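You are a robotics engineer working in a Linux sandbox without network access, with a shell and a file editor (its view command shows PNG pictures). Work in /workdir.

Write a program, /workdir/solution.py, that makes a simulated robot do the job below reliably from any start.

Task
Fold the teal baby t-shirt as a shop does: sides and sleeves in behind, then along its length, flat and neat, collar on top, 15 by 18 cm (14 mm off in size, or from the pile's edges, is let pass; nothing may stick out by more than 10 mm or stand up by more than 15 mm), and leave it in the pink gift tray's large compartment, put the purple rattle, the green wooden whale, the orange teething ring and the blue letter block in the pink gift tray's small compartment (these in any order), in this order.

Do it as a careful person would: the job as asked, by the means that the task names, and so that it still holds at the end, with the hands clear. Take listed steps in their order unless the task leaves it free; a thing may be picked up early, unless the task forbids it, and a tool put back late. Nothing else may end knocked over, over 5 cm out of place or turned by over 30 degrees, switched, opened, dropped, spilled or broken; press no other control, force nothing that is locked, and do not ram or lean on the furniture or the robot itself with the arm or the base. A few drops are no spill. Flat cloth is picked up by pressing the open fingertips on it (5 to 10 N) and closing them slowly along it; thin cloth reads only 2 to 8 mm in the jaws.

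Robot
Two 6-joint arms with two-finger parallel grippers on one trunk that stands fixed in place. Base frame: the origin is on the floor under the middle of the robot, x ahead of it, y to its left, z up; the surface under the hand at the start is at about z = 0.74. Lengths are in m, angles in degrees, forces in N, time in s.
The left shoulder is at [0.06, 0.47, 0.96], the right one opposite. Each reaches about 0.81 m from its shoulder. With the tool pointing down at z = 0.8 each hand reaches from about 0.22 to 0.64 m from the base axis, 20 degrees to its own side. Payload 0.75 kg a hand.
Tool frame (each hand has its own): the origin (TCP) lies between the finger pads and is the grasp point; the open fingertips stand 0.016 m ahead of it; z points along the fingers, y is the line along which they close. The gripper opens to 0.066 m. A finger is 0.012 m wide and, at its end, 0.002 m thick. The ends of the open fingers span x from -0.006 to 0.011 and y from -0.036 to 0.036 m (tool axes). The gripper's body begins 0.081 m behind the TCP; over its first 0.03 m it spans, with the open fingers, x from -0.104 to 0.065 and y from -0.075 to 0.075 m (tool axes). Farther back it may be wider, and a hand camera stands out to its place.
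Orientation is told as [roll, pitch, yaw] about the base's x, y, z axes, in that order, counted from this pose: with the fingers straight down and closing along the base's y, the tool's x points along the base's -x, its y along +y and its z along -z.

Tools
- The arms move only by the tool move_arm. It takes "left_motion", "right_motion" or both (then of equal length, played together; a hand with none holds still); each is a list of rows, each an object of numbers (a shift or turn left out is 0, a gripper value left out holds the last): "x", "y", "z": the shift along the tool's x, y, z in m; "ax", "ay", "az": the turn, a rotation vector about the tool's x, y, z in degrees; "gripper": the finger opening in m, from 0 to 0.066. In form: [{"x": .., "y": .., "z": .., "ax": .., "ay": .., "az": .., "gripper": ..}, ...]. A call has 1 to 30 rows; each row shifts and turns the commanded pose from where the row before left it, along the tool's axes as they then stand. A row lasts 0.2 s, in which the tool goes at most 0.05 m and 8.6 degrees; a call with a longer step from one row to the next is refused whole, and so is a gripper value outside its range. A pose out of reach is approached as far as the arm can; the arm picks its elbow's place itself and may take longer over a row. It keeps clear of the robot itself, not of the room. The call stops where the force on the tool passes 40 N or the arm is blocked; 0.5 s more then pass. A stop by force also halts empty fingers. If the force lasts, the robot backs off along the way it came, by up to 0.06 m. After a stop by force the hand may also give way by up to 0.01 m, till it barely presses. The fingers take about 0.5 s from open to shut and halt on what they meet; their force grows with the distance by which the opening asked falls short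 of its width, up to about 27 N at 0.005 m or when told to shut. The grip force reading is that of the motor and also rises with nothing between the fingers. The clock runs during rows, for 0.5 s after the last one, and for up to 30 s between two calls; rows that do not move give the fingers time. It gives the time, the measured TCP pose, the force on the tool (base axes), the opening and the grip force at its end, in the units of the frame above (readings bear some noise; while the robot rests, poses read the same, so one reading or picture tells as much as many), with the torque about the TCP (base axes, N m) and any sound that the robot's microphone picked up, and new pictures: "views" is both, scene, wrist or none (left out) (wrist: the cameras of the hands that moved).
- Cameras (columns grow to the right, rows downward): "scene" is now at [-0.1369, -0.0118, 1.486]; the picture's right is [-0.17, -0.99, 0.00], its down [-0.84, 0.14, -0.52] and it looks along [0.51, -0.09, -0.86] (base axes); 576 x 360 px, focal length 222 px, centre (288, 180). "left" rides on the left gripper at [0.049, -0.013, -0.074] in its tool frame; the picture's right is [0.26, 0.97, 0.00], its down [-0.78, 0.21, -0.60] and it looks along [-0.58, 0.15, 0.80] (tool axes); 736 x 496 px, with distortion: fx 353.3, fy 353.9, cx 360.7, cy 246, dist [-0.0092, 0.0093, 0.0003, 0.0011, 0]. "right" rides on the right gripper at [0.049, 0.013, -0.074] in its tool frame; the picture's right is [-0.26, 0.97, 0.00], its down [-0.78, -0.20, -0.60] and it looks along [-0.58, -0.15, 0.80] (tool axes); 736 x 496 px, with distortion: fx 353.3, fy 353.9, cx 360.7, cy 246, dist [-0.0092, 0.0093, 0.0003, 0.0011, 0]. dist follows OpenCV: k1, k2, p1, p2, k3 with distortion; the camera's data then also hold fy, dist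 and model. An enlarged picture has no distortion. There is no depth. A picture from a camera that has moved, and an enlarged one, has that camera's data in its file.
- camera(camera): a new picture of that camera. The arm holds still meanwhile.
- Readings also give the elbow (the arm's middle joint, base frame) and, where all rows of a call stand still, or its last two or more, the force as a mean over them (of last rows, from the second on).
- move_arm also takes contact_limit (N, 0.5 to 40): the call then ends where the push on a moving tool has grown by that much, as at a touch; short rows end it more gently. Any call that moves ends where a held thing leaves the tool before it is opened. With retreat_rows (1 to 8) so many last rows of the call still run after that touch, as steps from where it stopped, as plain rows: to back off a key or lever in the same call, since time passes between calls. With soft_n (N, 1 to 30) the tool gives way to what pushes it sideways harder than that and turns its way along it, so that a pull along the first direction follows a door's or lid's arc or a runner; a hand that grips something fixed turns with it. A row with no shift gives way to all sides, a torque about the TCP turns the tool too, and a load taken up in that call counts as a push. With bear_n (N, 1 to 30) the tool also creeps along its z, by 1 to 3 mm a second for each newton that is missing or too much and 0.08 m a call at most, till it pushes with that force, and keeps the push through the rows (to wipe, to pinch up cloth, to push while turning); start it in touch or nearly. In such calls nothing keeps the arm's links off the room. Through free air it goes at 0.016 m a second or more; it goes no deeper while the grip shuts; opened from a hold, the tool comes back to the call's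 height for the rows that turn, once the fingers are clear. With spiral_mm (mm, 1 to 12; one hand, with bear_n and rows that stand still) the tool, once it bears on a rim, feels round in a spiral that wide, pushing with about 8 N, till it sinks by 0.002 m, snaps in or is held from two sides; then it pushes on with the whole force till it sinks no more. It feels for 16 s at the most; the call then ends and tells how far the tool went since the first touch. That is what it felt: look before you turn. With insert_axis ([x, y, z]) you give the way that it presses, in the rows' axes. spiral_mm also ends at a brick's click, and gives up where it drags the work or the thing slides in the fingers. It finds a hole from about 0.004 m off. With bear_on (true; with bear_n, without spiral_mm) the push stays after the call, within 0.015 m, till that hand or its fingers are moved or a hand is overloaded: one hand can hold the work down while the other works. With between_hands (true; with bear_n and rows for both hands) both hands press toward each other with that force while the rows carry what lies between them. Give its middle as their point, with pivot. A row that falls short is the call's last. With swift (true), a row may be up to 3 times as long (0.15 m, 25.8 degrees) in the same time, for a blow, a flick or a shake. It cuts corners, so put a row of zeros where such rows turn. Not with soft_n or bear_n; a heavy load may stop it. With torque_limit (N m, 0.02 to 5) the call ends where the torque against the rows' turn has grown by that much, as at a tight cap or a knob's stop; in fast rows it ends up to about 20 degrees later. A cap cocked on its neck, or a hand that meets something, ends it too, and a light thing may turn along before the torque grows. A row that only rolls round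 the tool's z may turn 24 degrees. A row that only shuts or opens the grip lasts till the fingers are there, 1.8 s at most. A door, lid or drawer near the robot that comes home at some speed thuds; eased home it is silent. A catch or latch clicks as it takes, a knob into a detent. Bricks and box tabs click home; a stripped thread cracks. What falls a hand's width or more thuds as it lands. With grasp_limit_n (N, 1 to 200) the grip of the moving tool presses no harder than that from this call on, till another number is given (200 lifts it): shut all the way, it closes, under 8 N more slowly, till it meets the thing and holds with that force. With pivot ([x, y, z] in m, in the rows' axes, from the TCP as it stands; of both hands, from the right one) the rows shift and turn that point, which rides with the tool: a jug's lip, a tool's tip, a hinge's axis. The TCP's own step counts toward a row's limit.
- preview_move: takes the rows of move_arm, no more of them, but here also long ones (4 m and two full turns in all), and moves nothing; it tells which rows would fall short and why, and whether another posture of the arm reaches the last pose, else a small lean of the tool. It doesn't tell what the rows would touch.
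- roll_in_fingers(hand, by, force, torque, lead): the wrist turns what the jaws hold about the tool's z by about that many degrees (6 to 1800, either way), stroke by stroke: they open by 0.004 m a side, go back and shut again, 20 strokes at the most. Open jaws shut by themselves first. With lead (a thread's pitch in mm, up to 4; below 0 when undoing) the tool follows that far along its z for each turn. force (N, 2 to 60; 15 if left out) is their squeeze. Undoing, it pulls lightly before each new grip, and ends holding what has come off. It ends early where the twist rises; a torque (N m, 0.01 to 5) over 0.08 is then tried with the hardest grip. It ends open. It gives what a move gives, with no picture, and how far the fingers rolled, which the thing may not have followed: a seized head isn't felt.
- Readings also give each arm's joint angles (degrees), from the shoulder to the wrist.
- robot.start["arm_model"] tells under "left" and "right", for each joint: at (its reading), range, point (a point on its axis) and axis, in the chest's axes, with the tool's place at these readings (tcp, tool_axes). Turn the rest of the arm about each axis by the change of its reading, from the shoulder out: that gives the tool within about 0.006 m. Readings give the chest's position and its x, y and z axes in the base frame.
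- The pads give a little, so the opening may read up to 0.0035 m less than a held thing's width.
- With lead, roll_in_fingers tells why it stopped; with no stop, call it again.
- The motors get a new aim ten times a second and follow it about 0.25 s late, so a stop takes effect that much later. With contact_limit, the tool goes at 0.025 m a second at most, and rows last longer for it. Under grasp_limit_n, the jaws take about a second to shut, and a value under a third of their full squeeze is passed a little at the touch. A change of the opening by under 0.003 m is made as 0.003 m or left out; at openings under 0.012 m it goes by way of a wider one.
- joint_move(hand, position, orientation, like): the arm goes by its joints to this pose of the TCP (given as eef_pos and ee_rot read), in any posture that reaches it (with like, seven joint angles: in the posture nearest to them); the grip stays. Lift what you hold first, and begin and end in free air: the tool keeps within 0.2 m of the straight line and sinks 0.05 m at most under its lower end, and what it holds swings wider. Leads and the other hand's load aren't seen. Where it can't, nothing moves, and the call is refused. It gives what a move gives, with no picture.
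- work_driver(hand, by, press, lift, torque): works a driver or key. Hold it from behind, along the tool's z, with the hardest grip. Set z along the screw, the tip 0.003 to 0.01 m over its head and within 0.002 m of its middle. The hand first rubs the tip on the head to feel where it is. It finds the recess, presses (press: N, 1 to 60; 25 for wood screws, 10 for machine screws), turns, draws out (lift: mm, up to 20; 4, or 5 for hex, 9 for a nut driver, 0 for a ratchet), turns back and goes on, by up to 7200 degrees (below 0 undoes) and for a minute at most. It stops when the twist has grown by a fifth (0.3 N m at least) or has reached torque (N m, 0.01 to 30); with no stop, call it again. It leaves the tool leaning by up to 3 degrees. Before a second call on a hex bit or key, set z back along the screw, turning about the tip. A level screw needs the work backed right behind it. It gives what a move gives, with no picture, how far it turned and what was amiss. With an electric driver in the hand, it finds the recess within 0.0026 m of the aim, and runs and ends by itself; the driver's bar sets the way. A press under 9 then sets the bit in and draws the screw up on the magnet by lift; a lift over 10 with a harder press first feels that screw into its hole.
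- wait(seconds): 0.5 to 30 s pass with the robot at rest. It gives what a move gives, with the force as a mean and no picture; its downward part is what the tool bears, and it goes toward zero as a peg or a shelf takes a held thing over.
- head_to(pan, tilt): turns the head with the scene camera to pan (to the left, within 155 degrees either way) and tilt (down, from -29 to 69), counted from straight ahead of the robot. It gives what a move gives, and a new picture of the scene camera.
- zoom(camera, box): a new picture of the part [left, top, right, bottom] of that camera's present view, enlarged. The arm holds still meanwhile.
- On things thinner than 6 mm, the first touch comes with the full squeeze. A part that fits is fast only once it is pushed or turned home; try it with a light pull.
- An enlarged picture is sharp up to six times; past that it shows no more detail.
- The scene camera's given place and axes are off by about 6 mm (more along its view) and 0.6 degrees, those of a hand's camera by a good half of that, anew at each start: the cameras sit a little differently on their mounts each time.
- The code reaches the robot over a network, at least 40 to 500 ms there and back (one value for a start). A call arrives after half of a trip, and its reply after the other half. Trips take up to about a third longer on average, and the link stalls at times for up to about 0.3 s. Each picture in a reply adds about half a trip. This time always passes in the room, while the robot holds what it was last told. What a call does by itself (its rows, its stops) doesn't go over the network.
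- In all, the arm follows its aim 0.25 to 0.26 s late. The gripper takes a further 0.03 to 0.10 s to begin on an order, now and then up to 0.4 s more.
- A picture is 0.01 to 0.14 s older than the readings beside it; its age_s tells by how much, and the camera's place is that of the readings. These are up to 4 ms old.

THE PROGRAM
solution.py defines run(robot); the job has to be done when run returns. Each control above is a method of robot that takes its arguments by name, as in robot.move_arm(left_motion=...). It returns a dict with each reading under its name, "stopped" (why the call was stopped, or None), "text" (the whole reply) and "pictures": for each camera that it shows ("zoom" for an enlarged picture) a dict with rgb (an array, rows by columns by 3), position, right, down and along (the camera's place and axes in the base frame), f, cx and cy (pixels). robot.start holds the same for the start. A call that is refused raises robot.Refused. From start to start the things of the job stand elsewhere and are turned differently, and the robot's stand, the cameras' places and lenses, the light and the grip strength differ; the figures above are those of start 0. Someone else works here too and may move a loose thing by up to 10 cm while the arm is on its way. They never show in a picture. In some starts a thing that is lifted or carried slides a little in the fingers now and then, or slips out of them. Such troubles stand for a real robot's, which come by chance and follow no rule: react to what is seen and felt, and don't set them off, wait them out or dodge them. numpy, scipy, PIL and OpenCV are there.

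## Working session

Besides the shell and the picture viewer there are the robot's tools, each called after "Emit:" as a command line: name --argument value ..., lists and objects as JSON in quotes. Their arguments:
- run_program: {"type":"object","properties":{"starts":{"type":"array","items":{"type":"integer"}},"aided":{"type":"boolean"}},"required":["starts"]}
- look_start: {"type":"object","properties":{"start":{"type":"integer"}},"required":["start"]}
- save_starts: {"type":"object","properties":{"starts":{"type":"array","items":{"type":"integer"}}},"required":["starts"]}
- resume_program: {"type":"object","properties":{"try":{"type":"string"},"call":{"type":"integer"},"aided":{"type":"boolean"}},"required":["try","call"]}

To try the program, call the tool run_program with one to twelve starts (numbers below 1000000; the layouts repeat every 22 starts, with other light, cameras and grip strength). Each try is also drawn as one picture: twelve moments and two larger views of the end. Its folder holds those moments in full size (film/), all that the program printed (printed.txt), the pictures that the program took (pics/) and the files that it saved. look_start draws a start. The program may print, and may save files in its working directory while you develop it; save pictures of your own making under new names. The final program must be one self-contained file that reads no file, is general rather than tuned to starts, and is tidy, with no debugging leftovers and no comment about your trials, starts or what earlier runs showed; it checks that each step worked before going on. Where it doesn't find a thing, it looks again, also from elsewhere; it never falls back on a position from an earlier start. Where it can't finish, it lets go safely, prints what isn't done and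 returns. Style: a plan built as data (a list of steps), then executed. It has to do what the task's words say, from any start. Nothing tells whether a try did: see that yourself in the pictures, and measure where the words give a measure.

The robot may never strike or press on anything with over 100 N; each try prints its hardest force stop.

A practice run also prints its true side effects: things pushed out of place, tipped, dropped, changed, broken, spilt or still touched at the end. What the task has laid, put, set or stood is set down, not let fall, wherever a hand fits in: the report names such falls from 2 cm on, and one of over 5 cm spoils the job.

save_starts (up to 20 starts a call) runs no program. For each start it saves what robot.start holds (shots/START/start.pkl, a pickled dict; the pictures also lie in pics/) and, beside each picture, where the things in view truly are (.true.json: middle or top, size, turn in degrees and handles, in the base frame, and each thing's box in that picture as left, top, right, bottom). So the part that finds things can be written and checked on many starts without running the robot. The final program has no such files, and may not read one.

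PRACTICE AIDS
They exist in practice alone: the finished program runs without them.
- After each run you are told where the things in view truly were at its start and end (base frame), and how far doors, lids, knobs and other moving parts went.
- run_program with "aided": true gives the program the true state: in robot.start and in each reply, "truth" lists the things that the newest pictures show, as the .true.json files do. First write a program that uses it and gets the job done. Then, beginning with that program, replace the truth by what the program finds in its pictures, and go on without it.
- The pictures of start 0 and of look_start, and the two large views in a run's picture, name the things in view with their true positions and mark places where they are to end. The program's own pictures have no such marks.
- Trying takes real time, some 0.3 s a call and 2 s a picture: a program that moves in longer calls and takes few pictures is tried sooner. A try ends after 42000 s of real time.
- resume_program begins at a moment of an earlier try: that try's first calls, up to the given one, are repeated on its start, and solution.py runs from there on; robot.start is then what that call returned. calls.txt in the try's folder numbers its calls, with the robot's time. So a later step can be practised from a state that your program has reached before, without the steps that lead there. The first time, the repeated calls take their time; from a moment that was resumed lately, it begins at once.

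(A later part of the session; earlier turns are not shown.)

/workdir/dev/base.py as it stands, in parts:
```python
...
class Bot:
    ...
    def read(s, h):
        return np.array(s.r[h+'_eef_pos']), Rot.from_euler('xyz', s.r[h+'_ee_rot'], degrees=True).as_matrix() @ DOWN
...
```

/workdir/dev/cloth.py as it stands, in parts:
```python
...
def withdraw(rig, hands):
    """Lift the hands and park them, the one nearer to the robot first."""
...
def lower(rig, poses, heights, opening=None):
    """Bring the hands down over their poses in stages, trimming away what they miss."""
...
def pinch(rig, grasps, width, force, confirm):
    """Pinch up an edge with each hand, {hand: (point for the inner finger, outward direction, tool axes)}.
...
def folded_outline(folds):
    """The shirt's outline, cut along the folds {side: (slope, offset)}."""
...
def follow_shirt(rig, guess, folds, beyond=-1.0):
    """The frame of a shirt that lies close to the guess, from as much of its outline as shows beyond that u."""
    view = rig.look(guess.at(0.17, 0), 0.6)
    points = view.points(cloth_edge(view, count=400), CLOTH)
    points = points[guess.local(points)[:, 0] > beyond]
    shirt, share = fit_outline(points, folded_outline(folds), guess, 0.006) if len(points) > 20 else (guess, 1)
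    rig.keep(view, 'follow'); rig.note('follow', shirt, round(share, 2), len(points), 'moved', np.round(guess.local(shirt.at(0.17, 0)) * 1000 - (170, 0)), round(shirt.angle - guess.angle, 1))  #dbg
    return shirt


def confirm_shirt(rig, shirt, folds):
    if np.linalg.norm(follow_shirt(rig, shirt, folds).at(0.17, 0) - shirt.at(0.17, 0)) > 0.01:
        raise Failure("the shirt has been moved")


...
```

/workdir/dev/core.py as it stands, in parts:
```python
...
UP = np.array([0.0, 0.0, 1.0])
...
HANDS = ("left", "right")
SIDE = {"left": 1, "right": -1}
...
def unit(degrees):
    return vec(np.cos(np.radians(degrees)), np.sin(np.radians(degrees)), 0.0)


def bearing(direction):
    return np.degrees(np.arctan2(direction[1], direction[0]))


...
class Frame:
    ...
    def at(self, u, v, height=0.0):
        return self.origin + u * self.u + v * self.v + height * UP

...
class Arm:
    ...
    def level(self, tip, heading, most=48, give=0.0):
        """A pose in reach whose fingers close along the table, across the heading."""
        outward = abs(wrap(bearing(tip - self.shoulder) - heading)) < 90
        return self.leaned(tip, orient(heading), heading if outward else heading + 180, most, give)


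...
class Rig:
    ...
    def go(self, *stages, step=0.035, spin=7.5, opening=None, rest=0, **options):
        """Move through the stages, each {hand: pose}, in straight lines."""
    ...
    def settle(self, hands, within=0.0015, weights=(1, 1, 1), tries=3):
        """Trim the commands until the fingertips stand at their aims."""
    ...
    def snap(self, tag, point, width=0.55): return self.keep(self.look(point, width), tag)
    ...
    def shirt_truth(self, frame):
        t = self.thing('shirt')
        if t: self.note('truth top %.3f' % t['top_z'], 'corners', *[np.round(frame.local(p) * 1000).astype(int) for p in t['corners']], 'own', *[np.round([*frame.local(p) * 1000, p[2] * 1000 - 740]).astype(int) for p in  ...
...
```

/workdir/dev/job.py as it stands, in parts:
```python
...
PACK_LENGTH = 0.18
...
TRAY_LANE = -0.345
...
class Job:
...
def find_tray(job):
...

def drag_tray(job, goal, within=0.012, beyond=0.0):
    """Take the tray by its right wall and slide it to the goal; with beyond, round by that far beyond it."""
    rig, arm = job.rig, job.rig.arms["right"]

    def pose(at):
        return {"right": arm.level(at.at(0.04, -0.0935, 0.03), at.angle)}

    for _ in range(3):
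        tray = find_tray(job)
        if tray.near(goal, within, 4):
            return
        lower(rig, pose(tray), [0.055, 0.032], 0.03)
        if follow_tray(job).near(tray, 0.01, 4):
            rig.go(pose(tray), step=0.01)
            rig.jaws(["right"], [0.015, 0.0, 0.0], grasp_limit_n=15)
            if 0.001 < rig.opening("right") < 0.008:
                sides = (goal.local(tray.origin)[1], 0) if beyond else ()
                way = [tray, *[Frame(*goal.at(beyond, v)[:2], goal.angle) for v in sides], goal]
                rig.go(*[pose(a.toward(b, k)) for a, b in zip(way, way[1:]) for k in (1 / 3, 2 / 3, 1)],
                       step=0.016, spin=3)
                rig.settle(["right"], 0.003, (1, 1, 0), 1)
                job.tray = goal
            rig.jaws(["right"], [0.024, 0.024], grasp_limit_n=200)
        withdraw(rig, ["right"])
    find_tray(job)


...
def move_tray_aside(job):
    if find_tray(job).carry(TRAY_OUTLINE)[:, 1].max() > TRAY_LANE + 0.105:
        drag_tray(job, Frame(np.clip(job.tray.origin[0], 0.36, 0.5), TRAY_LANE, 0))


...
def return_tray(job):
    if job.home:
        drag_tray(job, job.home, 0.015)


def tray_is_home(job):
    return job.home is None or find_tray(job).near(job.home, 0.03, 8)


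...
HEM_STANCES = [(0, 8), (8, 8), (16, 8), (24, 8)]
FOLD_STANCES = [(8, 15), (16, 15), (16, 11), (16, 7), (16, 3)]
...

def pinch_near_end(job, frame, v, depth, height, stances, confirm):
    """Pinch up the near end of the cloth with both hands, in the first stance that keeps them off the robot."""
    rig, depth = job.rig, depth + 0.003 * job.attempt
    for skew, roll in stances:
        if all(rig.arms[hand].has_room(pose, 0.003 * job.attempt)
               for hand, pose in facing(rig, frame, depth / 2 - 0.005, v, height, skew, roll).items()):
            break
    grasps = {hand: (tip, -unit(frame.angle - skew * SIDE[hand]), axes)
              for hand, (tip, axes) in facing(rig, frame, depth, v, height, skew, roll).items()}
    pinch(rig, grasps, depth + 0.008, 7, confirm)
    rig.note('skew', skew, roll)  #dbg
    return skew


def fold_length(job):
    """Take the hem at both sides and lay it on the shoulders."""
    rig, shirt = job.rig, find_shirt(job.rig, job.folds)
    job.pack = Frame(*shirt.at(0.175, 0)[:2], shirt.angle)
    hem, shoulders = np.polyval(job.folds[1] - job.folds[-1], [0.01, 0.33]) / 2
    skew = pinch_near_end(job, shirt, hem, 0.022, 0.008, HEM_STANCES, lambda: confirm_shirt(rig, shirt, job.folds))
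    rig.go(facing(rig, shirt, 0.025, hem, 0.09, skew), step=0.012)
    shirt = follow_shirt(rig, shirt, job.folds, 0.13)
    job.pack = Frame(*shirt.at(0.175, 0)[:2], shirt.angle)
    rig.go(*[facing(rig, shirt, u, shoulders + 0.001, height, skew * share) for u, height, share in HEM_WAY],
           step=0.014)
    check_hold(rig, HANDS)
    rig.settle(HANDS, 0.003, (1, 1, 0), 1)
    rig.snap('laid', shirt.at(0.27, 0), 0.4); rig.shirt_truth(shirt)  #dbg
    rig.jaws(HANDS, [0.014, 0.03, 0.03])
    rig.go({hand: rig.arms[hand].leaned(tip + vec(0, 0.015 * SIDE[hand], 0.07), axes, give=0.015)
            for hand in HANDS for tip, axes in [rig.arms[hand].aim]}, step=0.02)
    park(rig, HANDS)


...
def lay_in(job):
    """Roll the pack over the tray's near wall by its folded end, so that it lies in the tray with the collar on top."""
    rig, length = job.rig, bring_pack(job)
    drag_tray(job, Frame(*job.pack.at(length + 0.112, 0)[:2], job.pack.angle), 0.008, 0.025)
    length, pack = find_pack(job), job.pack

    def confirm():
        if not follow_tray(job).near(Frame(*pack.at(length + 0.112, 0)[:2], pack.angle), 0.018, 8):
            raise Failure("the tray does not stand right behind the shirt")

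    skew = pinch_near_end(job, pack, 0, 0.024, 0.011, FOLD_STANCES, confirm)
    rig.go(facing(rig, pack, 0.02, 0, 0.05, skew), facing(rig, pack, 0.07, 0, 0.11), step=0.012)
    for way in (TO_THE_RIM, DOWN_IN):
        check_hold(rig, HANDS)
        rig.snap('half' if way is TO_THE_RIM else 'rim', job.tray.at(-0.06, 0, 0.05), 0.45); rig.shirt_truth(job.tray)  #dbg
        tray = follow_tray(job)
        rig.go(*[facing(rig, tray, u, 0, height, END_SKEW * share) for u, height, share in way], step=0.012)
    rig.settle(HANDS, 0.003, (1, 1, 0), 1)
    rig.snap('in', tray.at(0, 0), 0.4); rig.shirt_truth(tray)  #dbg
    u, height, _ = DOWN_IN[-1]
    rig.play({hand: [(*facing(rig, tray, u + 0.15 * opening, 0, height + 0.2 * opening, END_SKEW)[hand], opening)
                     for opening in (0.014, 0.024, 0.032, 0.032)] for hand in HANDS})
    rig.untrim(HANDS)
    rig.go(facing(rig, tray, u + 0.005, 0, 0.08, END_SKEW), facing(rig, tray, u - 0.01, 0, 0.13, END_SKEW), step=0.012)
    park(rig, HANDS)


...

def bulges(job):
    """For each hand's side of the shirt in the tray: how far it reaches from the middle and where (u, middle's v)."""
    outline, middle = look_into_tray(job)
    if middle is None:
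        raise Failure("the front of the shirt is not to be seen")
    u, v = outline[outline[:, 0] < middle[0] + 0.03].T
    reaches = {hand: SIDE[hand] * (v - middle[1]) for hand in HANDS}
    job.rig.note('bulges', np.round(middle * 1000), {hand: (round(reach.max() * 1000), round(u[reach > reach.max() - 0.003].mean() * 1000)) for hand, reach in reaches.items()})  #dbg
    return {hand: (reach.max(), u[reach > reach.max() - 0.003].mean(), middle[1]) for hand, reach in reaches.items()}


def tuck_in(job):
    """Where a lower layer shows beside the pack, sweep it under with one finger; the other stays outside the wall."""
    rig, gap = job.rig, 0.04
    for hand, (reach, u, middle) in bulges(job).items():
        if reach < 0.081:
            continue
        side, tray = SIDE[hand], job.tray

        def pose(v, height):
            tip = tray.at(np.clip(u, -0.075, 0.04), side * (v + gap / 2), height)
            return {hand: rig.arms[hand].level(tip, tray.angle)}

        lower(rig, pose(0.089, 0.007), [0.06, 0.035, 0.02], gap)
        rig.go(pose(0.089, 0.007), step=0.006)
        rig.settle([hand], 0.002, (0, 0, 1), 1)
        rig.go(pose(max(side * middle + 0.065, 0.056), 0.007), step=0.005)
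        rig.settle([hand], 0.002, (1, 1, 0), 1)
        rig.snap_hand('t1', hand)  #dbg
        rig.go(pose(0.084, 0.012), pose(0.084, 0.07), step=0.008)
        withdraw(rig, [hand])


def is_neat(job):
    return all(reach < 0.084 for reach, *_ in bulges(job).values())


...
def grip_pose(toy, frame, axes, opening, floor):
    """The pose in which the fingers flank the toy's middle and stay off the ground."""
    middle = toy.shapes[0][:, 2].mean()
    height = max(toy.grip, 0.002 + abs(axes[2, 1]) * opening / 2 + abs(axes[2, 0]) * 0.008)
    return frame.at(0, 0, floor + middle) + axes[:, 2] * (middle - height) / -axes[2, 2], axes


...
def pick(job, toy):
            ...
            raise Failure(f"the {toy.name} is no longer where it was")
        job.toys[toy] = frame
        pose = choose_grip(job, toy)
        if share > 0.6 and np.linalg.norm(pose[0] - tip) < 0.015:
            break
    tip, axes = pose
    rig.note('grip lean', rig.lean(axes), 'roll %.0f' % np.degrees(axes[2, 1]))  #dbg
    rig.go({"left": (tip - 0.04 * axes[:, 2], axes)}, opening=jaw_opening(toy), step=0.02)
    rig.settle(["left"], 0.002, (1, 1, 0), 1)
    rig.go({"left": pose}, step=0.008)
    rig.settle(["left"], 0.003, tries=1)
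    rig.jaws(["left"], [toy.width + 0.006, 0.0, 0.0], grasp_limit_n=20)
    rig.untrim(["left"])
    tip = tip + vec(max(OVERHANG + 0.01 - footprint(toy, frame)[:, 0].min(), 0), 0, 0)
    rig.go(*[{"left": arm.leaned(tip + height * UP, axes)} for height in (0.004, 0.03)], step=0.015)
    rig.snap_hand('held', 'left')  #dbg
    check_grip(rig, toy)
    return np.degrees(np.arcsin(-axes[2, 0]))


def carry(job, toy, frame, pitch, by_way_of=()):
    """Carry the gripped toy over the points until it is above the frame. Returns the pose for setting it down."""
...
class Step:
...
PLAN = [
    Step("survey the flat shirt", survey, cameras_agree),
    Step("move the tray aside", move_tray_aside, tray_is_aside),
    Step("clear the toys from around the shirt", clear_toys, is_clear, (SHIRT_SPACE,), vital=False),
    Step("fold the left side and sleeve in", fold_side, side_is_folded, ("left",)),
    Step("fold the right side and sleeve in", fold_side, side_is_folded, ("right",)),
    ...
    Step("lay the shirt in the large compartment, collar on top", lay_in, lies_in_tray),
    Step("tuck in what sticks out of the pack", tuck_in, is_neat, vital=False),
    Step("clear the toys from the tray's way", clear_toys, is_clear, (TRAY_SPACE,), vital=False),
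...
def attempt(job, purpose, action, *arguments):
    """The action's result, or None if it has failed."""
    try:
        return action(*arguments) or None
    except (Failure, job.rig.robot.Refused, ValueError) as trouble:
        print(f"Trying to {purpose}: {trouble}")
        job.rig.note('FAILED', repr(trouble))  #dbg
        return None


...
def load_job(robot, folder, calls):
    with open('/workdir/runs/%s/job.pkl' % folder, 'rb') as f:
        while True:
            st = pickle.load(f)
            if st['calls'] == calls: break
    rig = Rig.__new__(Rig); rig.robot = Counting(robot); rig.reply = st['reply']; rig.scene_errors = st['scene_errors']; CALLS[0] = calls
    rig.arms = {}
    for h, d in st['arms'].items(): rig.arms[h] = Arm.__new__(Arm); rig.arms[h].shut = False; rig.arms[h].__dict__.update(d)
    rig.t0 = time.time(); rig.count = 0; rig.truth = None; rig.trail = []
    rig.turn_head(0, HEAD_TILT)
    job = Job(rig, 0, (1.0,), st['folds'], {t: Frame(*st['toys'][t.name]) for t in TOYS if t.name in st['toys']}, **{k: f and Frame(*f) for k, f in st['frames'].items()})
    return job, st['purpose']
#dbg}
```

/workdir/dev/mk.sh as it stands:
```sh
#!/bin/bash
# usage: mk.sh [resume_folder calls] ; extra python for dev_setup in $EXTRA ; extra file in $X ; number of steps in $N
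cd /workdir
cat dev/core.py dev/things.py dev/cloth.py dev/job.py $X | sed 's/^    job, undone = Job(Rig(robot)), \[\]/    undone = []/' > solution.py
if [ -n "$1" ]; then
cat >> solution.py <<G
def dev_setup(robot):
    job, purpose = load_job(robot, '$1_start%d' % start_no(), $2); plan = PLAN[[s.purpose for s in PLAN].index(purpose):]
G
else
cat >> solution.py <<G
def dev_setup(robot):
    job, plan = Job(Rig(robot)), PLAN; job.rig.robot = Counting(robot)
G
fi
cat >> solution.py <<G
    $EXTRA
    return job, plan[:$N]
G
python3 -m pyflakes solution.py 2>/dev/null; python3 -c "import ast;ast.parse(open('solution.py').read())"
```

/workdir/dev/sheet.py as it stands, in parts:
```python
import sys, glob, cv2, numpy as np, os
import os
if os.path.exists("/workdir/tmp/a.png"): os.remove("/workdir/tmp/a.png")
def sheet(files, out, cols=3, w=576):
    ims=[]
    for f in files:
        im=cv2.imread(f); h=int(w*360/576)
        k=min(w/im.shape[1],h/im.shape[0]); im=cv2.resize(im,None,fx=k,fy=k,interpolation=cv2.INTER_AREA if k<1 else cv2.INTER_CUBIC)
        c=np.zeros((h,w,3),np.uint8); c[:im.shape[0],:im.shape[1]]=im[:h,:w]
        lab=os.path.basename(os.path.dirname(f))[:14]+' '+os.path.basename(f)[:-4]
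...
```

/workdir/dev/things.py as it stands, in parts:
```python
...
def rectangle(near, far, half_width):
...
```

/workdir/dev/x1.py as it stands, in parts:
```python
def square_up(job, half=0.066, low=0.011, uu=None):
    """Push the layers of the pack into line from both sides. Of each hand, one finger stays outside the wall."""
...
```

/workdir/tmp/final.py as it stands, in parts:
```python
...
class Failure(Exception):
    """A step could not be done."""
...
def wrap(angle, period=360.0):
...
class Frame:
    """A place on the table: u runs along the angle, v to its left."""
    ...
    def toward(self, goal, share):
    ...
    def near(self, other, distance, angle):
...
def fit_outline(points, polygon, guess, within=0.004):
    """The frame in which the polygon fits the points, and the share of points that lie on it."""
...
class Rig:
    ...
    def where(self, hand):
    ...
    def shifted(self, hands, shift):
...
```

```bash
cd /workdir && sed -n 360,385p dev/job.py; cat dev/lg.sh dev/show.sh; grep -n 'CALL\|STEP' runs/037_start200/log.txt | head -60; grep -n "bulges" runs/03[78]*/log.txt | head -40
```

```text
            return {hand: rig.arms[hand].level(tip, tray.angle)}

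        lower(rig, pose(0.089, 0.007), [0.06, 0.035, 0.02], gap)
        rig.go(pose(0.089, 0.007), step=0.006)
        rig.settle([hand], 0.002, (0, 0, 1), 1)
        rig.go(pose(max(side * middle + 0.065, 0.056), 0.007), step=0.005)
        rig.settle([hand], 0.002, (1, 1, 0), 1)
        rig.snap_hand('t1', hand)  #dbg
        rig.go(pose(0.084, 0.012), pose(0.084, 0.07), step=0.008)
        withdraw(rig, [hand])


def is_neat(job):
    return all(reach < 0.084 for reach, *_ in bulges(job).values())


# ---- the toys

OVERHANG = 0.19     # up to this x the robot's front overhangs the table
COMPARTMENTS = [(LARGE, FLOOR + 0.026), (SMALL, FLOOR)]     # with the height of what a toy lies on there

# The outlines on the table that have to be free of toys.
SHIRT_SPACE = [*[station.carry(SHIRT) for station in FOLD_STATION.values()],
               PACK_STATION.carry(rectangle(0, PACK_LENGTH + 0.36, 0.125))]
TRAY_SPACE = [TRAY_FOR_TOYS.carry(rectangle(-0.123, 0.239, 0.108))]

#!/bin/bash
# usage: lg.sh RUN FROM
for d in /workdir/runs/$1_start*; do echo == $(basename $d); sed -n "/STEP $2/,\$p" $d/log.txt | grep '^#' | grep -v '# tray' | sed 's/array//g; s/Frame//; s/^# //; s/truth //; s/  */ /g; s/\[ /[/g' | cut -c1-${3:-150}; done
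#!/bin/bash
# usage: show.sh RUN tag... ; a row of pictures for each start of the run (tag:n takes the n-th of that tag, -1 the last)
cd /workdir; r=$1; shift; files=""
for d in runs/${r}_start*; do for t in "$@"; do n=${t#*:}; [ "$n" = "$t" ] && n=-1
f=$(python3 -c "import glob;g=sorted(glob.glob('$d/d???_${t%%:*}.jpg'));print(g[$n] if len(g)>max($n,-1-($n)) else 'tmp/none.jpg')"); files="$files $f"; done; done
[ -f tmp/none.jpg ] || python3 -c "import cv2,numpy as np;cv2.imwrite('tmp/none.jpg',np.zeros((36,57,3),np.uint8))"
python3 dev/sheet.py ${COLS:-4} ${W:-480} $files
1:# STEP survey the flat shirt 0
2:# CALL 0
19:# STEP move the tray aside 0
20:# CALL 27
35:# STEP clear the toys from around the shirt 0
36:# CALL 41
63:# STEP fold the left side and sleeve in 0
64:# CALL 79
98:# STEP fold the right side and sleeve in 0
99:# CALL 114
134:# STEP fold the shirt along its length 0
135:# CALL 150
157:# STEP lay the shirt in the large compartment, collar on top 0
158:# CALL 174
214:# STEP tuck in what sticks out of the pack 0
215:# CALL 231
232:# STEP tuck in what sticks out of the pack 1
233:# CALL 246
250:# STEP tuck in what sticks out of the pack 2
251:# CALL 261
268:# STEP tuck in what sticks out of the pack 3
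269:# CALL 276
286:# STEP clear the toys from the tray's way 0
287:# CALL 291
297:# STEP bring the tray to the toys 0
298:# CALL 308
317:# STEP put the purple rattle in the small compartment 0
318:# CALL 329
342:# STEP put the green wooden whale in the small compartment 0
343:# CALL 357
365:# STEP put the orange teething ring in the small compartment 0
366:# CALL 383
388:# STEP put the blue letter block in the small compartment 0
389:# CALL 409
413:# STEP make sure that all toys are in 0
414:# CALL 437
431:# STEP put the tray back 0
432:# CALL 453
runs/037_start200/log.txt:218:# bulges [25. -7.] {'left': (87, -39), 'right': (75, -43)}
runs/037_start200/log.txt:231:# bulges [24. -7.] {'left': (87, -38), 'right': (75, -42)}
runs/037_start200/log.txt:236:# bulges [24. -7.] {'left': (87, -38), 'right': (75, -43)}
runs/037_start200/log.txt:249:# bulges [24. -7.] {'left': (87, -39), 'right': (75, -38)}
runs/037_start200/log.txt:254:# bulges [24. -7.] {'left': (87, -39), 'right': (75, -40)}
runs/037_start200/log.txt:267:# bulges [25. -8.] {'left': (87, -36), 'right': (76, -42)}
runs/037_start200/log.txt:272:# bulges [24. -8.] {'left': (87, -36), 'right': (76, -42)}
runs/037_start200/log.txt:285:# bulges [25. -7.] {'left': (87, -35), 'right': (75, -39)}
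runs/037_start201/log.txt:204:# bulges [25.  5.] {'left': (80, -23), 'right': (73, 0)}
runs/037_start201/log.txt:207:# bulges [25.  5.] {'left': (81, -23), 'right': (73, 28)}
runs/037_start203/log.txt:198:# bulges [26.  8.] {'left': (78, -26), 'right': (80, -34)}
runs/037_start203/log.txt:201:# bulges [26.  8.] {'left': (78, -27), 'right': (80, -35)}
runs/037_start204/log.txt:189:# bulges [20. 11.] {'left': (73, -32), 'right': (95, -52)}
runs/037_start204/log.txt:201:# bulges [21. 11.] {'left': (73, -31), 'right': (95, -49)}
runs/037_start204/log.txt:206:# bulges [20. 11.] {'left': (73, -34), 'right': (95, -51)}
runs/037_start204/log.txt:218:# bulges [21. 12.] {'left': (73, -32), 'right': (95, -49)}
runs/037_start204/log.txt:223:# bulges [21. 12.] {'left': (73, -32), 'right': (95, -50)}
runs/037_start204/log.txt:234:# bulges [21. 12.] {'left': (74, -35), 'right': (95, -54)}
runs/037_start204/log.txt:239:# bulges [21. 12.] {'left': (74, -33), 'right': (95, -55)}
runs/037_start204/log.txt:252:# bulges [21. 13.] {'left': (73, -31), 'right': (95, -48)}
runs/037_start205/log.txt:205:# bulges [21.  1.] {'left': (80, -30), 'right': (75, -15)}
runs/037_start205/log.txt:208:# bulges [21.  1.] {'left': (80, -32), 'right': (75, -16)}
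runs/037_start206/log.txt:202:# bulges [26. -5.] {'left': (82, -30), 'right': (71, -17)}
runs/037_start206/log.txt:215:# bulges [25. -5.] {'left': (82, -32), 'right': (71, -13)}
runs/037_start209/log.txt:220:# bulges [22. -0.] {'left': (79, -36), 'right': (81, -33)}
runs/037_start209/log.txt:223:# bulges [22. -0.] {'left': (78, -37), 'right': (81, -32)}
runs/037_start212/log.txt:224:# bulges [30.  0.] {'left': (80, -30), 'right': (79, -13)}
runs/037_start212/log.txt:227:# bulges [30.  0.] {'left': (80, -31), 'right': (79, -13)}
runs/038_start204/log.txt:5:# bulges [20. 11.] {'left': (73, -32), 'right': (95, -51)}
runs/038_start204/log.txt:18:# bulges [19. 10.] {'left': (70, -22), 'right': (88, -23)}
runs/038_start204/log.txt:32:# bulges [19. 10.] {'left': (71, -23), 'right': (85, -21)}
runs/038_start204/log.txt:46:# bulges [18. 11.] {'left': (71, -57), 'right': (81, 23)}
```

```bash
cd /workdir && cp dev/job.py dev/job_038.py && cp dev/cloth.py dev/cloth_038.py && cp dev/core.py dev/core_038.py && python3 - <<'E'
s=open('dev/job.py').read()
a=s.index('def tuck_in(job):'); b=s.index('def is_neat(job):')
s=s[:a]+'''def square_up(job):
    """Where a lower layer shows beside the pack, push the layers into line from both sides.

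    One finger of each hand slides down inside the tray's wall, while the other stays outside."""
    rig, found, gap = job.rig, bulges(job), 0.054
    reach, u, middle = max(found.values())
    if reach < NEAT - 0.001:
        return
    tray, middle = job.tray, middle + (found["left"][0] - found["right"][0]) / 4

    def poses(half, height, centre=0.0):
        return {hand: rig.arms[hand].level(
            tray.at(np.clip(u, -0.075, 0.04), centre + SIDE[hand] * (half + gap / 2), height), tray.angle)
            for hand in HANDS}

    lower(rig, poses(0.082, 0.04), [0.04, 0.025], gap)
    rig.go(poses(0.082, 0.04), poses(0.091, 0.032), poses(0.091, 0.011), step=0.006)
    rig.settle(HANDS, 0.002, (0, 0, 1), 2)
    rig.go(poses(max(0.064 - (reach - NEAT) - 0.003 * job.attempt, 0.054), 0.011, middle), step=0.005)
    rig.settle(HANDS, 0.002, (1, 1, 0), 1)
    rig.snap('sq', tray.at(0, 0), 0.35); rig.shirt_truth(tray)  #dbg
    rig.go(poses(0.084, 0.016), step=0.006)
    rig.go({hand: (tip + 0.01 * unit(bearing(tip - rig.arms[hand].shoulder)), axes)
            for hand, (tip, axes) in poses(0.084, 0.045).items()}, poses(0.084, 0.1), step=0.01)
    withdraw(rig, HANDS)


'''+s[b:]
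s=s.replace('return all(reach < 0.084 for reach, *_ in bulges(job).values())','return all(reach < NEAT for reach, *_ in bulges(job).values())')
s=s.replace('''def bulges(job):''','''NEAT = 0.083    # a layer that reaches farther from the middle of the pack sticks out


def bulges(job):''')
s=s.replace('Step("tuck in what sticks out of the pack", tuck_in, is_neat, vital=False)','Step("square up the pack", square_up, is_neat, vital=False)')
s=s.replace("PACK_STATION.carry(rectangle(0, PACK_LENGTH + 0.36, 0.125))]","PACK_STATION.carry(rectangle(0, PACK_LENGTH + 0.36, 0.14))]")
# pinch force
s=s.replace('def pinch_near_end(job, frame, v, depth, height, stances, confirm):','def pinch_near_end(job, frame, v, depth, height, force, stances, confirm):')
s=s.replace('pinch(rig, grasps, depth + 0.008, 7, confirm)','pinch(rig, grasps, depth + 0.008, force + job.attempt, confirm)')
s=s.replace('''    skew = pinch_near_end(job, shirt, hem, 0.022, 0.008, HEM_STANCES, lambda: confirm_shirt(rig, shirt, job.folds))''','''    skew = pinch_near_end(job, shirt, hem, 0.022, 0.008, 5, HEM_STANCES, lambda: confirm_shirt(rig, shirt, job.folds))''')
s=s.replace('pinch_near_end(job, pack, 0, 0.024, 0.011, FOLD_STANCES, confirm)','pinch_near_end(job, pack, 0, 0.024, 0.011, 6, FOLD_STANCES, confirm)')
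# toy pick
s=s.replace('abs(axes[2, 0]) * 0.008)','abs(axes[2, 0]) * 0.012)')
s=s.replace("job, purpose = load_job","job, purpose = load_job")
s=s.replace("    return job, st['purpose']","    return job, st['purpose'].replace('tuck in what sticks out of the pack', 'square up the pack')")
open('dev/job.py','w').write(s)
E
grep -n "pick \|pick    " runs/037_start204/log.txt | head -20; grep -n "FAILED\|force" runs/037_start*/log.txt | cut -c1-260
```

```text
288:pick      w2699 t403.6 | l [364 332 818] e[-3  3 -2] r[0 1 0] F[ 0 -1  4] o66.0 g0  stops so far: 1, the hardest at 40 N
291:pick      w2701 t405.4 | l [349 306 784] e[-4  2 -1] r[0 0 0] F[ 0 -1  3] o39.0 g0  stops so far: 1, the hardest at 40 N
293:pick      w2702 t407.9 | l [350 306 742] e[-2  2 -3] r[1 1 0] F[-3  2  2] o39.0 g0  stops so far: 1, the hardest at 40 N
295:pick      w2705 t411.1 | l [353 303 744] e[ 0 -1 -1] r[0 1 0] F[-4  2  2] o10.8 g17  stops so far: 1, the hardest at 40 N
296:pick      w2706 t412.4 | l [347 307 766] e[-6  3 -9] r[1 1 0] F[ 4 -2 -6] o10.8 g19  stops so far: 1, the hardest at 40 N
312:pick      w2746 t437.3 | l [658 240 793] e[-5  5 -8] r[0 1 0] F[ 2 -1  3] o66.0 g0  stops so far: 1, the hardest at 40 N
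315:pick      w2748 t439.0 | l [677 235 768] e[ -9   2 -12] r[0 1 0] F[-11   6   2] o56.1 g0  stops so far: 1, the hardest at 40 N
317:pick      w2750 t441.8 | l [708 225 749] e[0 0 0] r[0 0 0] F[12 -6  2] o56.1 g0 stopped in row 5 (left hand): the force on the tool passed its limit at 40 N (the readings are from after the stop); the commanded pose is now the measured one
328:pick      w2759 t453.4 | l [658 240 792] e[-4  4 -9] r[1 1 0] F[-5  3  3] o66.0 g0  stops so far: 2, the hardest at 40 N
331:pick      w2761 t455.2 | l [681 236 770] e[-6  2 -9] r[1 1 0] F[-12   6   3] o56.1 g0  stops so far: 2, the hardest at 40 N
333:pick      w2762 t458.1 | l [710 225 749] e[ 2 -7  2] r[0 1 0] F[-17   5  14] o56.1 g0  stops so far: 2, the hardest at 40 N
335:pick      w2765 t460.9 | l [714 233 749] e[6 2 3] r[ 0 -1 -1] F[-3  0 12] o30.0 g19  stops so far: 2, the hardest at 40 N
336:pick      w2766 t462.2 | l [703 237 749] e[ -5   6 -27] r[1 2 0] F[14 -6 -6] o30.0 g18  stops so far: 2, the hardest at 40 N
352:pick      w2800 t484.2 | l [603 316 809] e[-2  2 -6] r[0 1 0] F[0 1 2] o65.7 g0  stops so far: 2, the hardest at 40 N
355:pick      w2802 t485.9 | l [622 309 774] e[-5  1 -9] r[0 1 0] F[-13   4   2] o65.7 g0  stops so far: 2, the hardest at 40 N
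357:pick      w2804 t488.7 | l [631 310 744] e[1 2 1] r[0 1 2] F[-21   6  16] o65.4 g0  stops so far: 2, the hardest at 40 N
358:pick      w2806 t490.6 | l [635 311 744] e[6 3 1] r[0 0 1] F[-6  2 13] o49.2 g19  stops so far: 2, the hardest at 40 N
359:pick      w2807 t491.9 | l [622 312 746] e[ -7   4 -27] r[1 2 0] F[17 -6 -5] o49.2 g19  stops so far: 2, the hardest at 40 N
375:pick      w2837 t512.7 | l [467 286 824] e[ 0  1 -3] r[0 1 0] F[1 0 3] o66.0 g0  stops so far: 2, the hardest at 40 N
378:pick      w2839 t514.5 | l [488 288 785] e[-7  2 -7] r[1 1 0] F[-6  3  2] o60.0 g0  stops so far: 2, the hardest at 40 N
runs/037_start204/log.txt:227:tuck_in   w2569 t335.1 | r [499 -79 793] e[0 0 0] r[0 0 0] F[-3 -2  2] o39.6 g0 stopped in row 4 (right hand): the force on the tool passed its limit at 40 N (the readings are from after the stop); the commanded pose is now the me
runs/037_start204/log.txt:228:# FAILED Failure('stopped in row 4 (right hand): the force on the tool passed its limit at 40 N (the readings are from after the stop)')
runs/037_start204/log.txt:317:pick      w2750 t441.8 | l [708 225 749] e[0 0 0] r[0 0 0] F[12 -6  2] o56.1 g0 stopped in row 5 (left hand): the force on the tool passed its limit at 40 N (the readings are from after the stop); the commanded pose is now the mea
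runs/037_start204/log.txt:318:# FAILED Failure('stopped in row 5 (left hand): the force on the tool passed its limit at 40 N (the readings are from after the stop)')
runs/037_start206/log.txt:126:pinch     w1093 t191.3 | l [305 123 748] e[0 0 0] r[0 0 0] F[-8 10 24] o6.4 g0 | r [293  35 748] e[0 0 0] r[0 0 0] F[-2 -6 13] o6.8 g4 stopped in row 4 (left hand): the force on the tool passed its limit at 53 N (the readings are 
runs/037_start209/log.txt:144:pinch     w1309 t239.1 | l [305 120 749] e[0 0 0] r[0 0 0] F[-4  4 17] o11.5 g1 | r [288  32 749] e[0 0 0] r[0 0 0] F[-2 -5 16] o15.4 g0 stopped in row 3 (left hand): the force on the tool passed its limit at 40 N (the readings ar
```

```bash
cd /workdir && grep -n "^# tray\|STEP\|^drag_tray" runs/037_start203/log.txt | cut -c1-150 | head -70
```

```text
1:# STEP survey the flat shirt 0
19:# STEP move the tray aside 0
21:# tray Frame(0.4445, -0.3098, 3.8) 0.99 {'name': "pink gift tray's large compartment", 'top': [0.441, -0.309, 0.744], 'size': [0.184, 0.214], 'yaw'
22:# tray Frame(0.4446, -0.3099, 3.8) 0.99 {'name': "pink gift tray's large compartment", 'top': [0.441, -0.309, 0.744], 'size': [0.184, 0.214], 'yaw'
26:drag_tray w38 t45.7 | r [ 490 -398  771] e[0 2 1] r[1 0 0] F[ 0 -1  3] o30.1 g0 
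27:drag_tray w40 t47.9 | r [ 490 -397  770] e[-1  3  0] r[1 0 0] F[0 0 5] o2.6 g13 
28:drag_tray w41 t49.2 | r [ 486 -425  770] e[ 2 13  0] r[1 0 1] F[5 3 6] o2.6 g13 
30:drag_tray w43 t51.4 | r [ 482 -447  767] e[-2 -9 -3] r[1 0 0] F[2 1 2] o23.7 g1 
33:# tray Frame(0.4434, -0.3445, 1.4) 0.99 {'name': "pink gift tray's large compartment", 'top': [0.44, -0.343, 0.744], 'size': [0.184, 0.214], 'yaw':
34:# tray Frame(0.4434, -0.3444, 1.4) 0.99 {'name': "pink gift tray's large compartment", 'top': [0.44, -0.343, 0.744], 'size': [0.184, 0.214], 'yaw':
35:# STEP clear the toys from around the shirt 0
46:# STEP fold the left side and sleeve in 0
81:# STEP fold the right side and sleeve in 0
117:# STEP fold the shirt along its length 0
140:# STEP lay the shirt in the large compartment, collar on top 0
156:# tray Frame(0.4434, -0.3444, 1.4) 0.99 {'name': "pink gift tray's large compartment", 'top': [0.44, -0.343, 0.744], 'size': [0.184, 0.214], 'yaw'
160:drag_tray w2022 t258.7 | r [ 490 -435  772] e[4 2 2] r[1 0 0] F[1 0 3] o29.8 g0 
161:drag_tray w2023 t260.9 | r [ 489 -435  771] e[3 1 1] r[1 0 0] F[-2  0  3] o2.6 g13 
162:drag_tray w2030 t267.6 | r [ 642 -182  772] e[ 4 -3  2] r[1 1 0] F[-8 -6  4] o2.9 g13 
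163:drag_tray w2033 t270.3 | r [624 -98 773] e[11 -6  3] r[ 0 -1  0] F[13  8  2] o2.9 g13 
165:drag_tray w2042 t272.5 | r [604 -86 770] e[-9  6  0] r[1 0 0] F[4 3 1] o23.7 g0 
168:# tray Frame(0.5704, -0.0027, -0.9) 0.94 {'name': "pink gift tray's large compartment", 'top': [0.564, -0.001, 0.744], 'size': [0.184, 0.214], 'ya
191:# tray Frame(0.5704, -0.0027, -0.9) 0.99 {'name': "pink gift tray's large compartment", 'top': [0.564, -0.001, 0.744], 'size': [0.184, 0.214], 'ya
194:# STEP tuck in what sticks out of the pack 0
196:# tray Frame(0.5704, -0.0027, -0.9) 0.99 {'name': "pink gift tray's large compartment", 'top': [0.564, -0.001, 0.744], 'size': [0.184, 0.214], 'ya
199:# tray Frame(0.5704, -0.0027, -0.9) 0.99 {'name': "pink gift tray's large compartment", 'top': [0.564, -0.001, 0.744], 'size': [0.184, 0.214], 'ya
202:# STEP clear the toys from the tray's way 0
213:# STEP bring the tray to the toys 0
215:# tray Frame(0.5704, -0.0027, -0.9) 0.99 {'name': "pink gift tray's large compartment", 'top': [0.564, -0.001, 0.744], 'size': [0.184, 0.214], 'ya
219:drag_tray w2536 t326.4 | r [611 -93 777] e[2 4 7] r[1 0 0] F[1 2 3] o31.7 g0 
220:drag_tray w2544 t328.6 | r [611 -94 774] e[2 2 4] r[0 0 0] F[-2 -2  3] o2.6 g13 
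221:drag_tray w2579 t332.9 | r [383 -29 771] e[13 -5  1] r[ 0  0 -1] F[7 7 0] o2.6 g13 
223:drag_tray w2588 t335.1 | r [361 -20 769] e[-9  3 -1] r[0 0 0] F[ 6  8 -1] o23.7 g0 
226:# tray Frame(0.3303, 0.0691, -1.5) 0.76 {'name': "pink gift tray's large compartment", 'top': [0.327, 0.069, 0.744], 'size': [0.184, 0.214], 'yaw'
232:# tray Frame(0.3303, 0.0691, -1.6) 0.77 {'name': "pink gift tray's large compartment", 'top': [0.327, 0.069, 0.744], 'size': [0.184, 0.214], 'yaw'
233:# STEP put the purple rattle in the small compartment 0
235:# tray Frame(0.3304, 0.0691, -1.6) 0.77 {'name': "pink gift tray's large compartment", 'top': [0.327, 0.069, 0.744], 'size': [0.184, 0.214], 'yaw'
256:# tray Frame(0.3300, 0.0692, -1.6) 0.74 {'name': "pink gift tray's large compartment", 'top': [0.327, 0.069, 0.744], 'size': [0.184, 0.214], 'yaw'
258:# STEP put the green wooden whale in the small compartment 0
260:# tray Frame(0.3300, 0.0692, -1.6) 0.77 {'name': "pink gift tray's large compartment", 'top': [0.327, 0.069, 0.744], 'size': [0.184, 0.214], 'yaw'
281:# tray Frame(0.3300, 0.0693, -1.6) 0.77 {'name': "pink gift tray's large compartment", 'top': [0.327, 0.069, 0.744], 'size': [0.184, 0.214], 'yaw'
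283:# STEP put the orange teething ring in the small compartment 0
285:# tray Frame(0.3300, 0.0692, -1.6) 0.77 {'name': "pink gift tray's large compartment", 'top': [0.327, 0.069, 0.744], 'size': [0.184, 0.214], 'yaw'
306:# tray Frame(0.3309, 0.0728, -0.7) 0.72 {'name': "pink gift tray's large compartment", 'top': [0.328, 0.073, 0.744], 'size': [0.184, 0.214], 'yaw'
308:# STEP put the blue letter block in the small compartment 0
310:# tray Frame(0.3311, 0.0729, -0.7) 0.71 {'name': "pink gift tray's large compartment", 'top': [0.328, 0.073, 0.744], 'size': [0.184, 0.214], 'yaw'
331:# tray Frame(0.3311, 0.0730, -0.7) 0.69 {'name': "pink gift tray's large compartment", 'top': [0.328, 0.073, 0.744], 'size': [0.184, 0.214], 'yaw'
333:# STEP make sure that all toys are in 0
335:# tray Frame(0.3311, 0.0729, -0.7) 0.71 {'name': "pink gift tray's large compartment", 'top': [0.328, 0.073, 0.744], 'size': [0.184, 0.214], 'yaw'
337:# tray Frame(0.3312, 0.0729, -0.7) 0.71 {'name': "pink gift tray's large compartment", 'top': [0.328, 0.073, 0.744], 'size': [0.184, 0.214], 'yaw'
339:# tray Frame(0.3310, 0.0729, -0.7) 0.69 {'name': "pink gift tray's large compartment", 'top': [0.328, 0.073, 0.744], 'size': [0.184, 0.214], 'yaw'
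341:# tray Frame(0.3310, 0.0729, -0.7) 0.69 {'name': "pink gift tray's large compartment", 'top': [0.328, 0.073, 0.744], 'size': [0.184, 0.214], 'yaw'
343:# tray Frame(0.3310, 0.0730, -0.7) 0.69 {'name': "pink gift tray's large compartment", 'top': [0.328, 0.073, 0.744], 'size': [0.184, 0.214], 'yaw'
345:# tray Frame(0.3310, 0.0729, -0.7) 0.69 {'name': "pink gift tray's large compartment", 'top': [0.328, 0.073, 0.744], 'size': [0.184, 0.214], 'yaw'
347:# tray Frame(0.3310, 0.0730, -0.7) 0.69 {'name': "pink gift tray's large compartment", 'top': [0.328, 0.073, 0.744], 'size': [0.184, 0.214], 'yaw'
349:# tray Frame(0.3310, 0.0730, -0.7) 0.69 {'name': "pink gift tray's large compartment", 'top': [0.328, 0.073, 0.744], 'size': [0.184, 0.214], 'yaw'
351:# STEP put the tray back 0
353:# tray Frame(0.3312, 0.0729, -0.7) 0.71 {'name': "pink gift tray's large compartment", 'top': [0.328, 0.073, 0.744], 'size': [0.184, 0.214], 'yaw'
357:drag_tray w2732 t480.5 | r [369 -20 772] e[-1  1  2] r[0 0 0] F[-1 -1  2] o29.8 g0 
358:drag_tray w2735 t482.8 | r [369 -20 770] e[-1  1  0] r[0 0 0] F[-1 -2  3] o2.6 g13 
359:drag_tray w2750 t488.9 | r [ 491 -389  768] e[ 0 11 -2] r[1 0 1] F[-8  1  6] o2.6 g13 
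361:drag_tray w2760 t491.1 | r [ 493 -407  768] e[ 3 -6 -2] r[1 0 0] F[2 1 3] o23.7 g0 
364:# tray Frame(0.4464, -0.3079, 5.0) 0.99 {'name': "pink gift tray's large compartment", 'top': [0.442, -0.307, 0.744], 'size': [0.184, 0.214], 'yaw
365:# tray Frame(0.4463, -0.3079, 5.1) 0.99 {'name': "pink gift tray's large compartment", 'top': [0.442, -0.307, 0.744], 'size': [0.184, 0.214], 'yaw
```

```bash
cd /workdir && python3 - <<'E'
s=open('dev/job.py').read()
def rep(a,b):
    global s
    assert s.count(a)==1,(s.count(a),a)
    s=s.replace(a,b)
rep('''def drag_tray(job, goal, within=0.012, beyond=0.0):''','''def drag_tray(job, goal, within=0.012, turned=4, beyond=0.0):''')
rep('''    def pose(at):
        return {"right": arm.level(at.at(0.04, -0.0935, 0.03), at.angle)}

    for _ in range(3):
        tray = find_tray(job)
        if tray.near(goal, within, 4):
            return
''','''    def pose(at, twist=0.0):
        return {"right": arm.level(at.at(0.04, -0.0935, 0.03), at.angle + twist)}

    for repeat in range(3):
        tray = find_tray(job)
        if tray.near(goal, within, turned):
            return
''')
rep('''                rig.go(*[pose(a.toward(b, k)) for a, b in zip(way, way[1:]) for k in (1 / 3, 2 / 3, 1)],
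                       step=0.016, spin=3)
''','''                slack = np.clip(wrap(goal.angle - tray.angle), -5, 5) / 2 if repeat else 0
                rig.go(*[pose(a.toward(b, k)) for a, b in zip(way, way[1:]) for k in (1 / 3, 2 / 3, 1)],
                       pose(goal, slack), step=0.016, spin=3)
''')
rep("drag_tray(job, Frame(np.clip(job.tray.origin[0], 0.36, 0.5), TRAY_LANE, 0))","drag_tray(job, Frame(np.clip(job.tray.origin[0], 0.36, 0.5), TRAY_LANE, 0), turned=8)")
rep("drag_tray(job, job.home, 0.015)","drag_tray(job, job.home, 0.015, 6)")
rep("find_tray(job).near(job.home, 0.03, 8)","find_tray(job).near(job.home, 0.03, 15)")
rep("job.pack.angle), 0.008, 0.025)","job.pack.angle), 0.008, beyond=0.025)")
rep('''    rig.settle(["left"], 0.002, (1, 1, 0), 1)
    rig.go({"left": pose}, step=0.008)
    rig.settle(["left"], 0.003, tries=1)
''','''    rig.settle(["left"], 0.002, (1, 1, 0.8), 1)
    rig.go({"left": pose}, step=0.008, may_stop=True)
    if rig.where("left")[0][2] > tip[2] + 0.012:
        raise Failure(f"the fingers do not get down beside the {toy.name}")
    rig.settle(["left"], 0.003, tries=1)
''')
rep("return action(*arguments) or None","return action(*arguments)")
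open('dev/job.py','w').write(s)
s=open('dev/cloth.py').read()
rep('''    shirt, share = fit_outline(points, folded_outline(folds), guess, 0.006) if len(points) > 20 else (guess, 1)
''','''    shirt = fit_outline(points, folded_outline(folds), guess, 0.006)[0] if len(points) > 20 else guess
''')
rep("shirt, round(share, 2), len(points), 'moved'","shirt, len(points), 'moved'")
open('dev/cloth.py','w').write(s)
E
for r in runs/037_start*; do echo $r; grep "^# tray\|STEP\|^drag_tray.*o2\.[0-9] " $r/log.txt | awk '/STEP/{print substr($0,8,30); last=""} /^drag/{d=1} /^# tray/{if(d||last==""){print "   ", (d?"after":"before"), $3,$4,$5}; d=0; last=1}' | grep -A4 "move the tray\|lay the\|bring the tray\|tray back" | grep -v "^--" | tr '\n' ' ' | sed 's/Frame//g; s/  */ /g' | cut -c1-700; echo; done
```

```text
runs/037_start200
move the tray aside 0 before (0.5179, -0.3774, 19.6) after (0.4972, -0.3441, 0.3) clear the toys from around the fold the left side and sleeve lay the shirt in the large com before (0.4975, -0.3442, 0.3) after (0.5730, -0.0042, -1.4) tuck in what sticks out of the before (0.5722, -0.0027, -1.6) bring the tray to the toys 0 before (0.5447, -0.0299, 8.5) after (0.3309, 0.0684, -1.9) put the purple rattle in the s before (0.3309, 0.0684, -1.8) put the tray back 0 before (0.3229, 0.0787, -0.5) after (0.5206, -0.3775, 20.7) 

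runs/037_start201
move the tray aside 0 before (0.4458, -0.3504, -11.5) after (0.4477, -0.3420, -2.9) clear the toys from around the fold the left side and sleeve lay the shirt in the large com before (0.4478, -0.3421, -2.9) after (0.5738, -0.0017, -2.8) tuck in what sticks out of the before (0.5729, -0.0012, -2.9) bring the tray to the toys 0 before (0.5729, -0.0012, -2.9) after (0.3313, 0.0702, -1.8) put the purple rattle in the s before (0.3312, 0.0701, -1.9) put the tray back 0 before (0.3279, 0.0783, -0.4) after (0.4446, -0.3491, -10.2) 

runs/037_start203
move the tray aside 0 before (0.4445, -0.3098, 3.8) after (0.4434, -0.3445, 1.4) clear the toys from around the fold the left side and sleeve lay the shirt in the large com before (0.4434, -0.3444, 1.4) after (0.5704, -0.0027, -0.9) tuck in what sticks out of the before (0.5704, -0.0027, -0.9) bring the tray to the toys 0 before (0.5704, -0.0027, -0.9) after (0.3303, 0.0691, -1.5) put the purple rattle in the s before (0.3304, 0.0691, -1.6) put the tray back 0 before (0.3312, 0.0729, -0.7) after (0.4464, -0.3079, 5.0) 

runs/037_start204
move the tray aside 0 before (0.4156, -0.3787, 7.1) clear the toys from around the fold the left side and sleeve fold the right side and sleeve lay the shirt in the large com before (0.4158, -0.3785, 7.1) after (0.5633, 0.0041, -1.2) tuck in what sticks out of the before (0.5571, 0.0030, -0.7) bring the tray to the toys 0 before (0.5517, 0.0319, -6.8) after (0.3295, 0.0707, -1.5) put the purple rattle in the s before (0.3298, 0.0707, -1.5) put the tray back 0 before (0.3204, 0.0793, 0.9) after (0.4157, -0.3854, 8.1) 

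runs/037_start205
move the tray aside 0 before (0.4301, -0.3207, -10.4) after (0.4315, -0.3408, -2.7) clear the toys from around the fold the left side and sleeve lay the shirt in the large com before (0.4315, -0.3409, -2.7) after (0.5688, 0.0005, -1.1) tuck in what sticks out of the before (0.5663, 0.0014, -1.1) bring the tray to the toys 0 before (0.5662, 0.0014, -1.1) after (0.3255, 0.0699, -1.0) put the purple rattle in the s before (0.3254, 0.0701, -1.1) put the tray back 0 before (0.3232, 0.0799, 0.7) after (0.4312, -0.3256, -8.5) 

runs/037_start206
move the tray aside 0 before (0.5087, -0.3288, -9.4) after (0.5021, -0.3455, -1.9) clear the toys from around the fold the left side and sleeve lay the shirt in the large com before (0.5022, -0.3455, -1.9) after (0.5765, -0.0016, -2.7) tuck in what sticks out of the before (0.5698, 0.0003, -3.2) bring the tray to the toys 0 before (0.5632, -0.0081, 0.1) after (0.3349, 0.0690, -1.8) put the purple rattle in the s before (0.3350, 0.0690, -1.8) put the tray back 0 before (0.3263, 0.0826, 0.4) after (0.5105, -0.3316, -8.0) 

runs/037_start209
move the tray aside 0 before (0.3800, -0.3277, -15.9) after (0.3853, -0.3427, -4.8) after (0.3853, -0.3426, -4.7) after (0.3855, -0.3413, -4.7) lay the shirt in the large com before (0.3854, -0.3412, -4.8) after (0.5746, -0.0023, -1.5) tuck in what sticks out of the before (0.5702, -0.0004, -1.6) bring the tray to the toys 0 before (0.5703, -0.0004, -1.6) after (0.3274, 0.0710, -1.3) put the purple rattle in the s before (0.3271, 0.0710, -1.3) put the tray back 0 before (0.3199, 0.0803, 0.6) after (0.3785, -0.3312, -14.2) 

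runs/037_start212
move the tray aside 0 before (0.4306, -0.3688, 16.8) after (0.4168, -0.3513, 7.8) after (0.4167, -0.3491, 7.1) after (0.4194, -0.3469, 5.5) lay the shirt in the large com before (0.4193, -0.3468, 5.5) after (0.5696, -0.0011, -0.9) tuck in what sticks out of the before (0.5693, -0.0011, -0.9) bring the tray to the toys 0 before (0.5694, -0.0011, -0.9) after (0.3331, 0.0699, -1.7) put the purple rattle in the s before (0.3330, 0.0699, -1.7) put the tray back 0 before (0.3250, 0.0773, -0.3) after (0.4326, -0.3701, 17.6) 
```

```bash
cd /workdir && sed -i 's|np.clip(wrap(goal.angle - tray.angle), -5, 5) / 2 if repeat else 0|np.clip(wrap(goal.angle - tray.angle), -5, 5) if repeat else 0|' dev/job.py && cat > dev/x1.py <<'E'

def pat(job):
    rig = job.rig
    def views(tag):
        tray = job.tray
        for u, v in ((0.02, 0.0), (-0.005, 0.015)):
            pass
        rig.snap(tag, tray.at(0, 0), 0.35); rig.shirt_truth(tray)
    find_tray(job); views('before')
    for u in (0.06, 0.035):
        tray = job.tray
        poses = {hand: rig.arms[hand].level(tray.at(u, 0.045 * SIDE[hand], 0.018), tray.angle - 90 * SIDE[hand]) for hand in ['left']}
        for hand in HANDS:
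            poses = {hand: rig.arms[hand].level(tray.at(u, 0.035 * SIDE[hand], 0.018), tray.angle)}
            lower(rig, poses, [0.05, 0.03], 0.045)
            rig.go(poses, step=0.006, rest=1)
            views('pressed')
            rig.go(rig.shifted([hand], 0.04 * UP), step=0.006)
            withdraw(rig, [hand])
        views('after')
    bulges(job)
PLAN.insert(8, Step('pat', pat, lambda job: True))
E
X=dev/x1.py N=2 EXTRA='pass' dev/mk.sh 037 231
```

```text
(no output)
```

Emit:
resume_program --try "037_start200" --call 231 --aided true

```text
start 200: the program ran to its end; ended at 470 s after 19 calls; force stops 0; side effects: none; picture: runs/039_start200/film.png
truly, at the start (base frame, m): pink gift tray's large compartment top [0.517, -0.375, 0.744], turned -70.0 degrees; teal baby t-shirt middle [0.46, 0.01, 0.742], its own corners (two of the hem, then the upper outer ends) [[0.277, -0.124, 0.742], [0.279, 0.146, 0.745], [0.549, 0.218, 0.743], [0.546, -0.2, 0.743]], the middle of its top edge [0.62, 0.009, 0.742], 100% lying open; purple rattle middle [0.405, 0.292, 0.756], turned -153.0 degrees; pink gift tray's small compartment top [0.673, -0.319, 0.744], turned -70.0 degrees; green wooden whale middle [0.648, 0.408, 0.75], turned -99.0 degrees; orange teething ring middle [0.633, 0.252, 0.748], turned 97.0 degrees; blue letter block middle [0.381, 0.467, 0.758], turned 141.0 degrees; pink gift tray middle [0.571, -0.355, 0.765], turned -70.0 degrees
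truly, at the end (base frame, m): pink gift tray's large compartment top [0.574, -0.011, 0.744], turned -90.0 degrees; teal baby t-shirt middle [0.595, -0.013, 0.757], its own corners (two of the hem, then the upper outer ends) [[0.512, -0.02, 0.75], [0.517, 0.028, 0.753], [0.583, -0.06, 0.761], [0.575, 0.038, 0.753]], the middle of its top edge [0.509, -0.004, 0.746], 25% lying open; purple rattle middle [0.405, 0.292, 0.756], turned -153.0 degrees; pink gift tray's small compartment top [0.74, -0.011, 0.744], turned -90.0 degrees; green wooden whale middle [0.648, 0.408, 0.75], turned -99.0 degrees; orange teething ring middle [0.527, 0.332, 0.748], turned 120.0 degrees; blue letter block middle [0.381, 0.467, 0.758], turned 141.0 degrees; blue marble box middle [0.34, -0.755, 0.758], turned -85.0 degrees; green puzzle box middle [0.44, -0.755, 0.758], turned -93.0 degrees; orange jacks box middle [0.54, -0.765, 0.755], turned -83.0 degrees
Trying to pat: the left hand does not reach its place
All steps are done.
```

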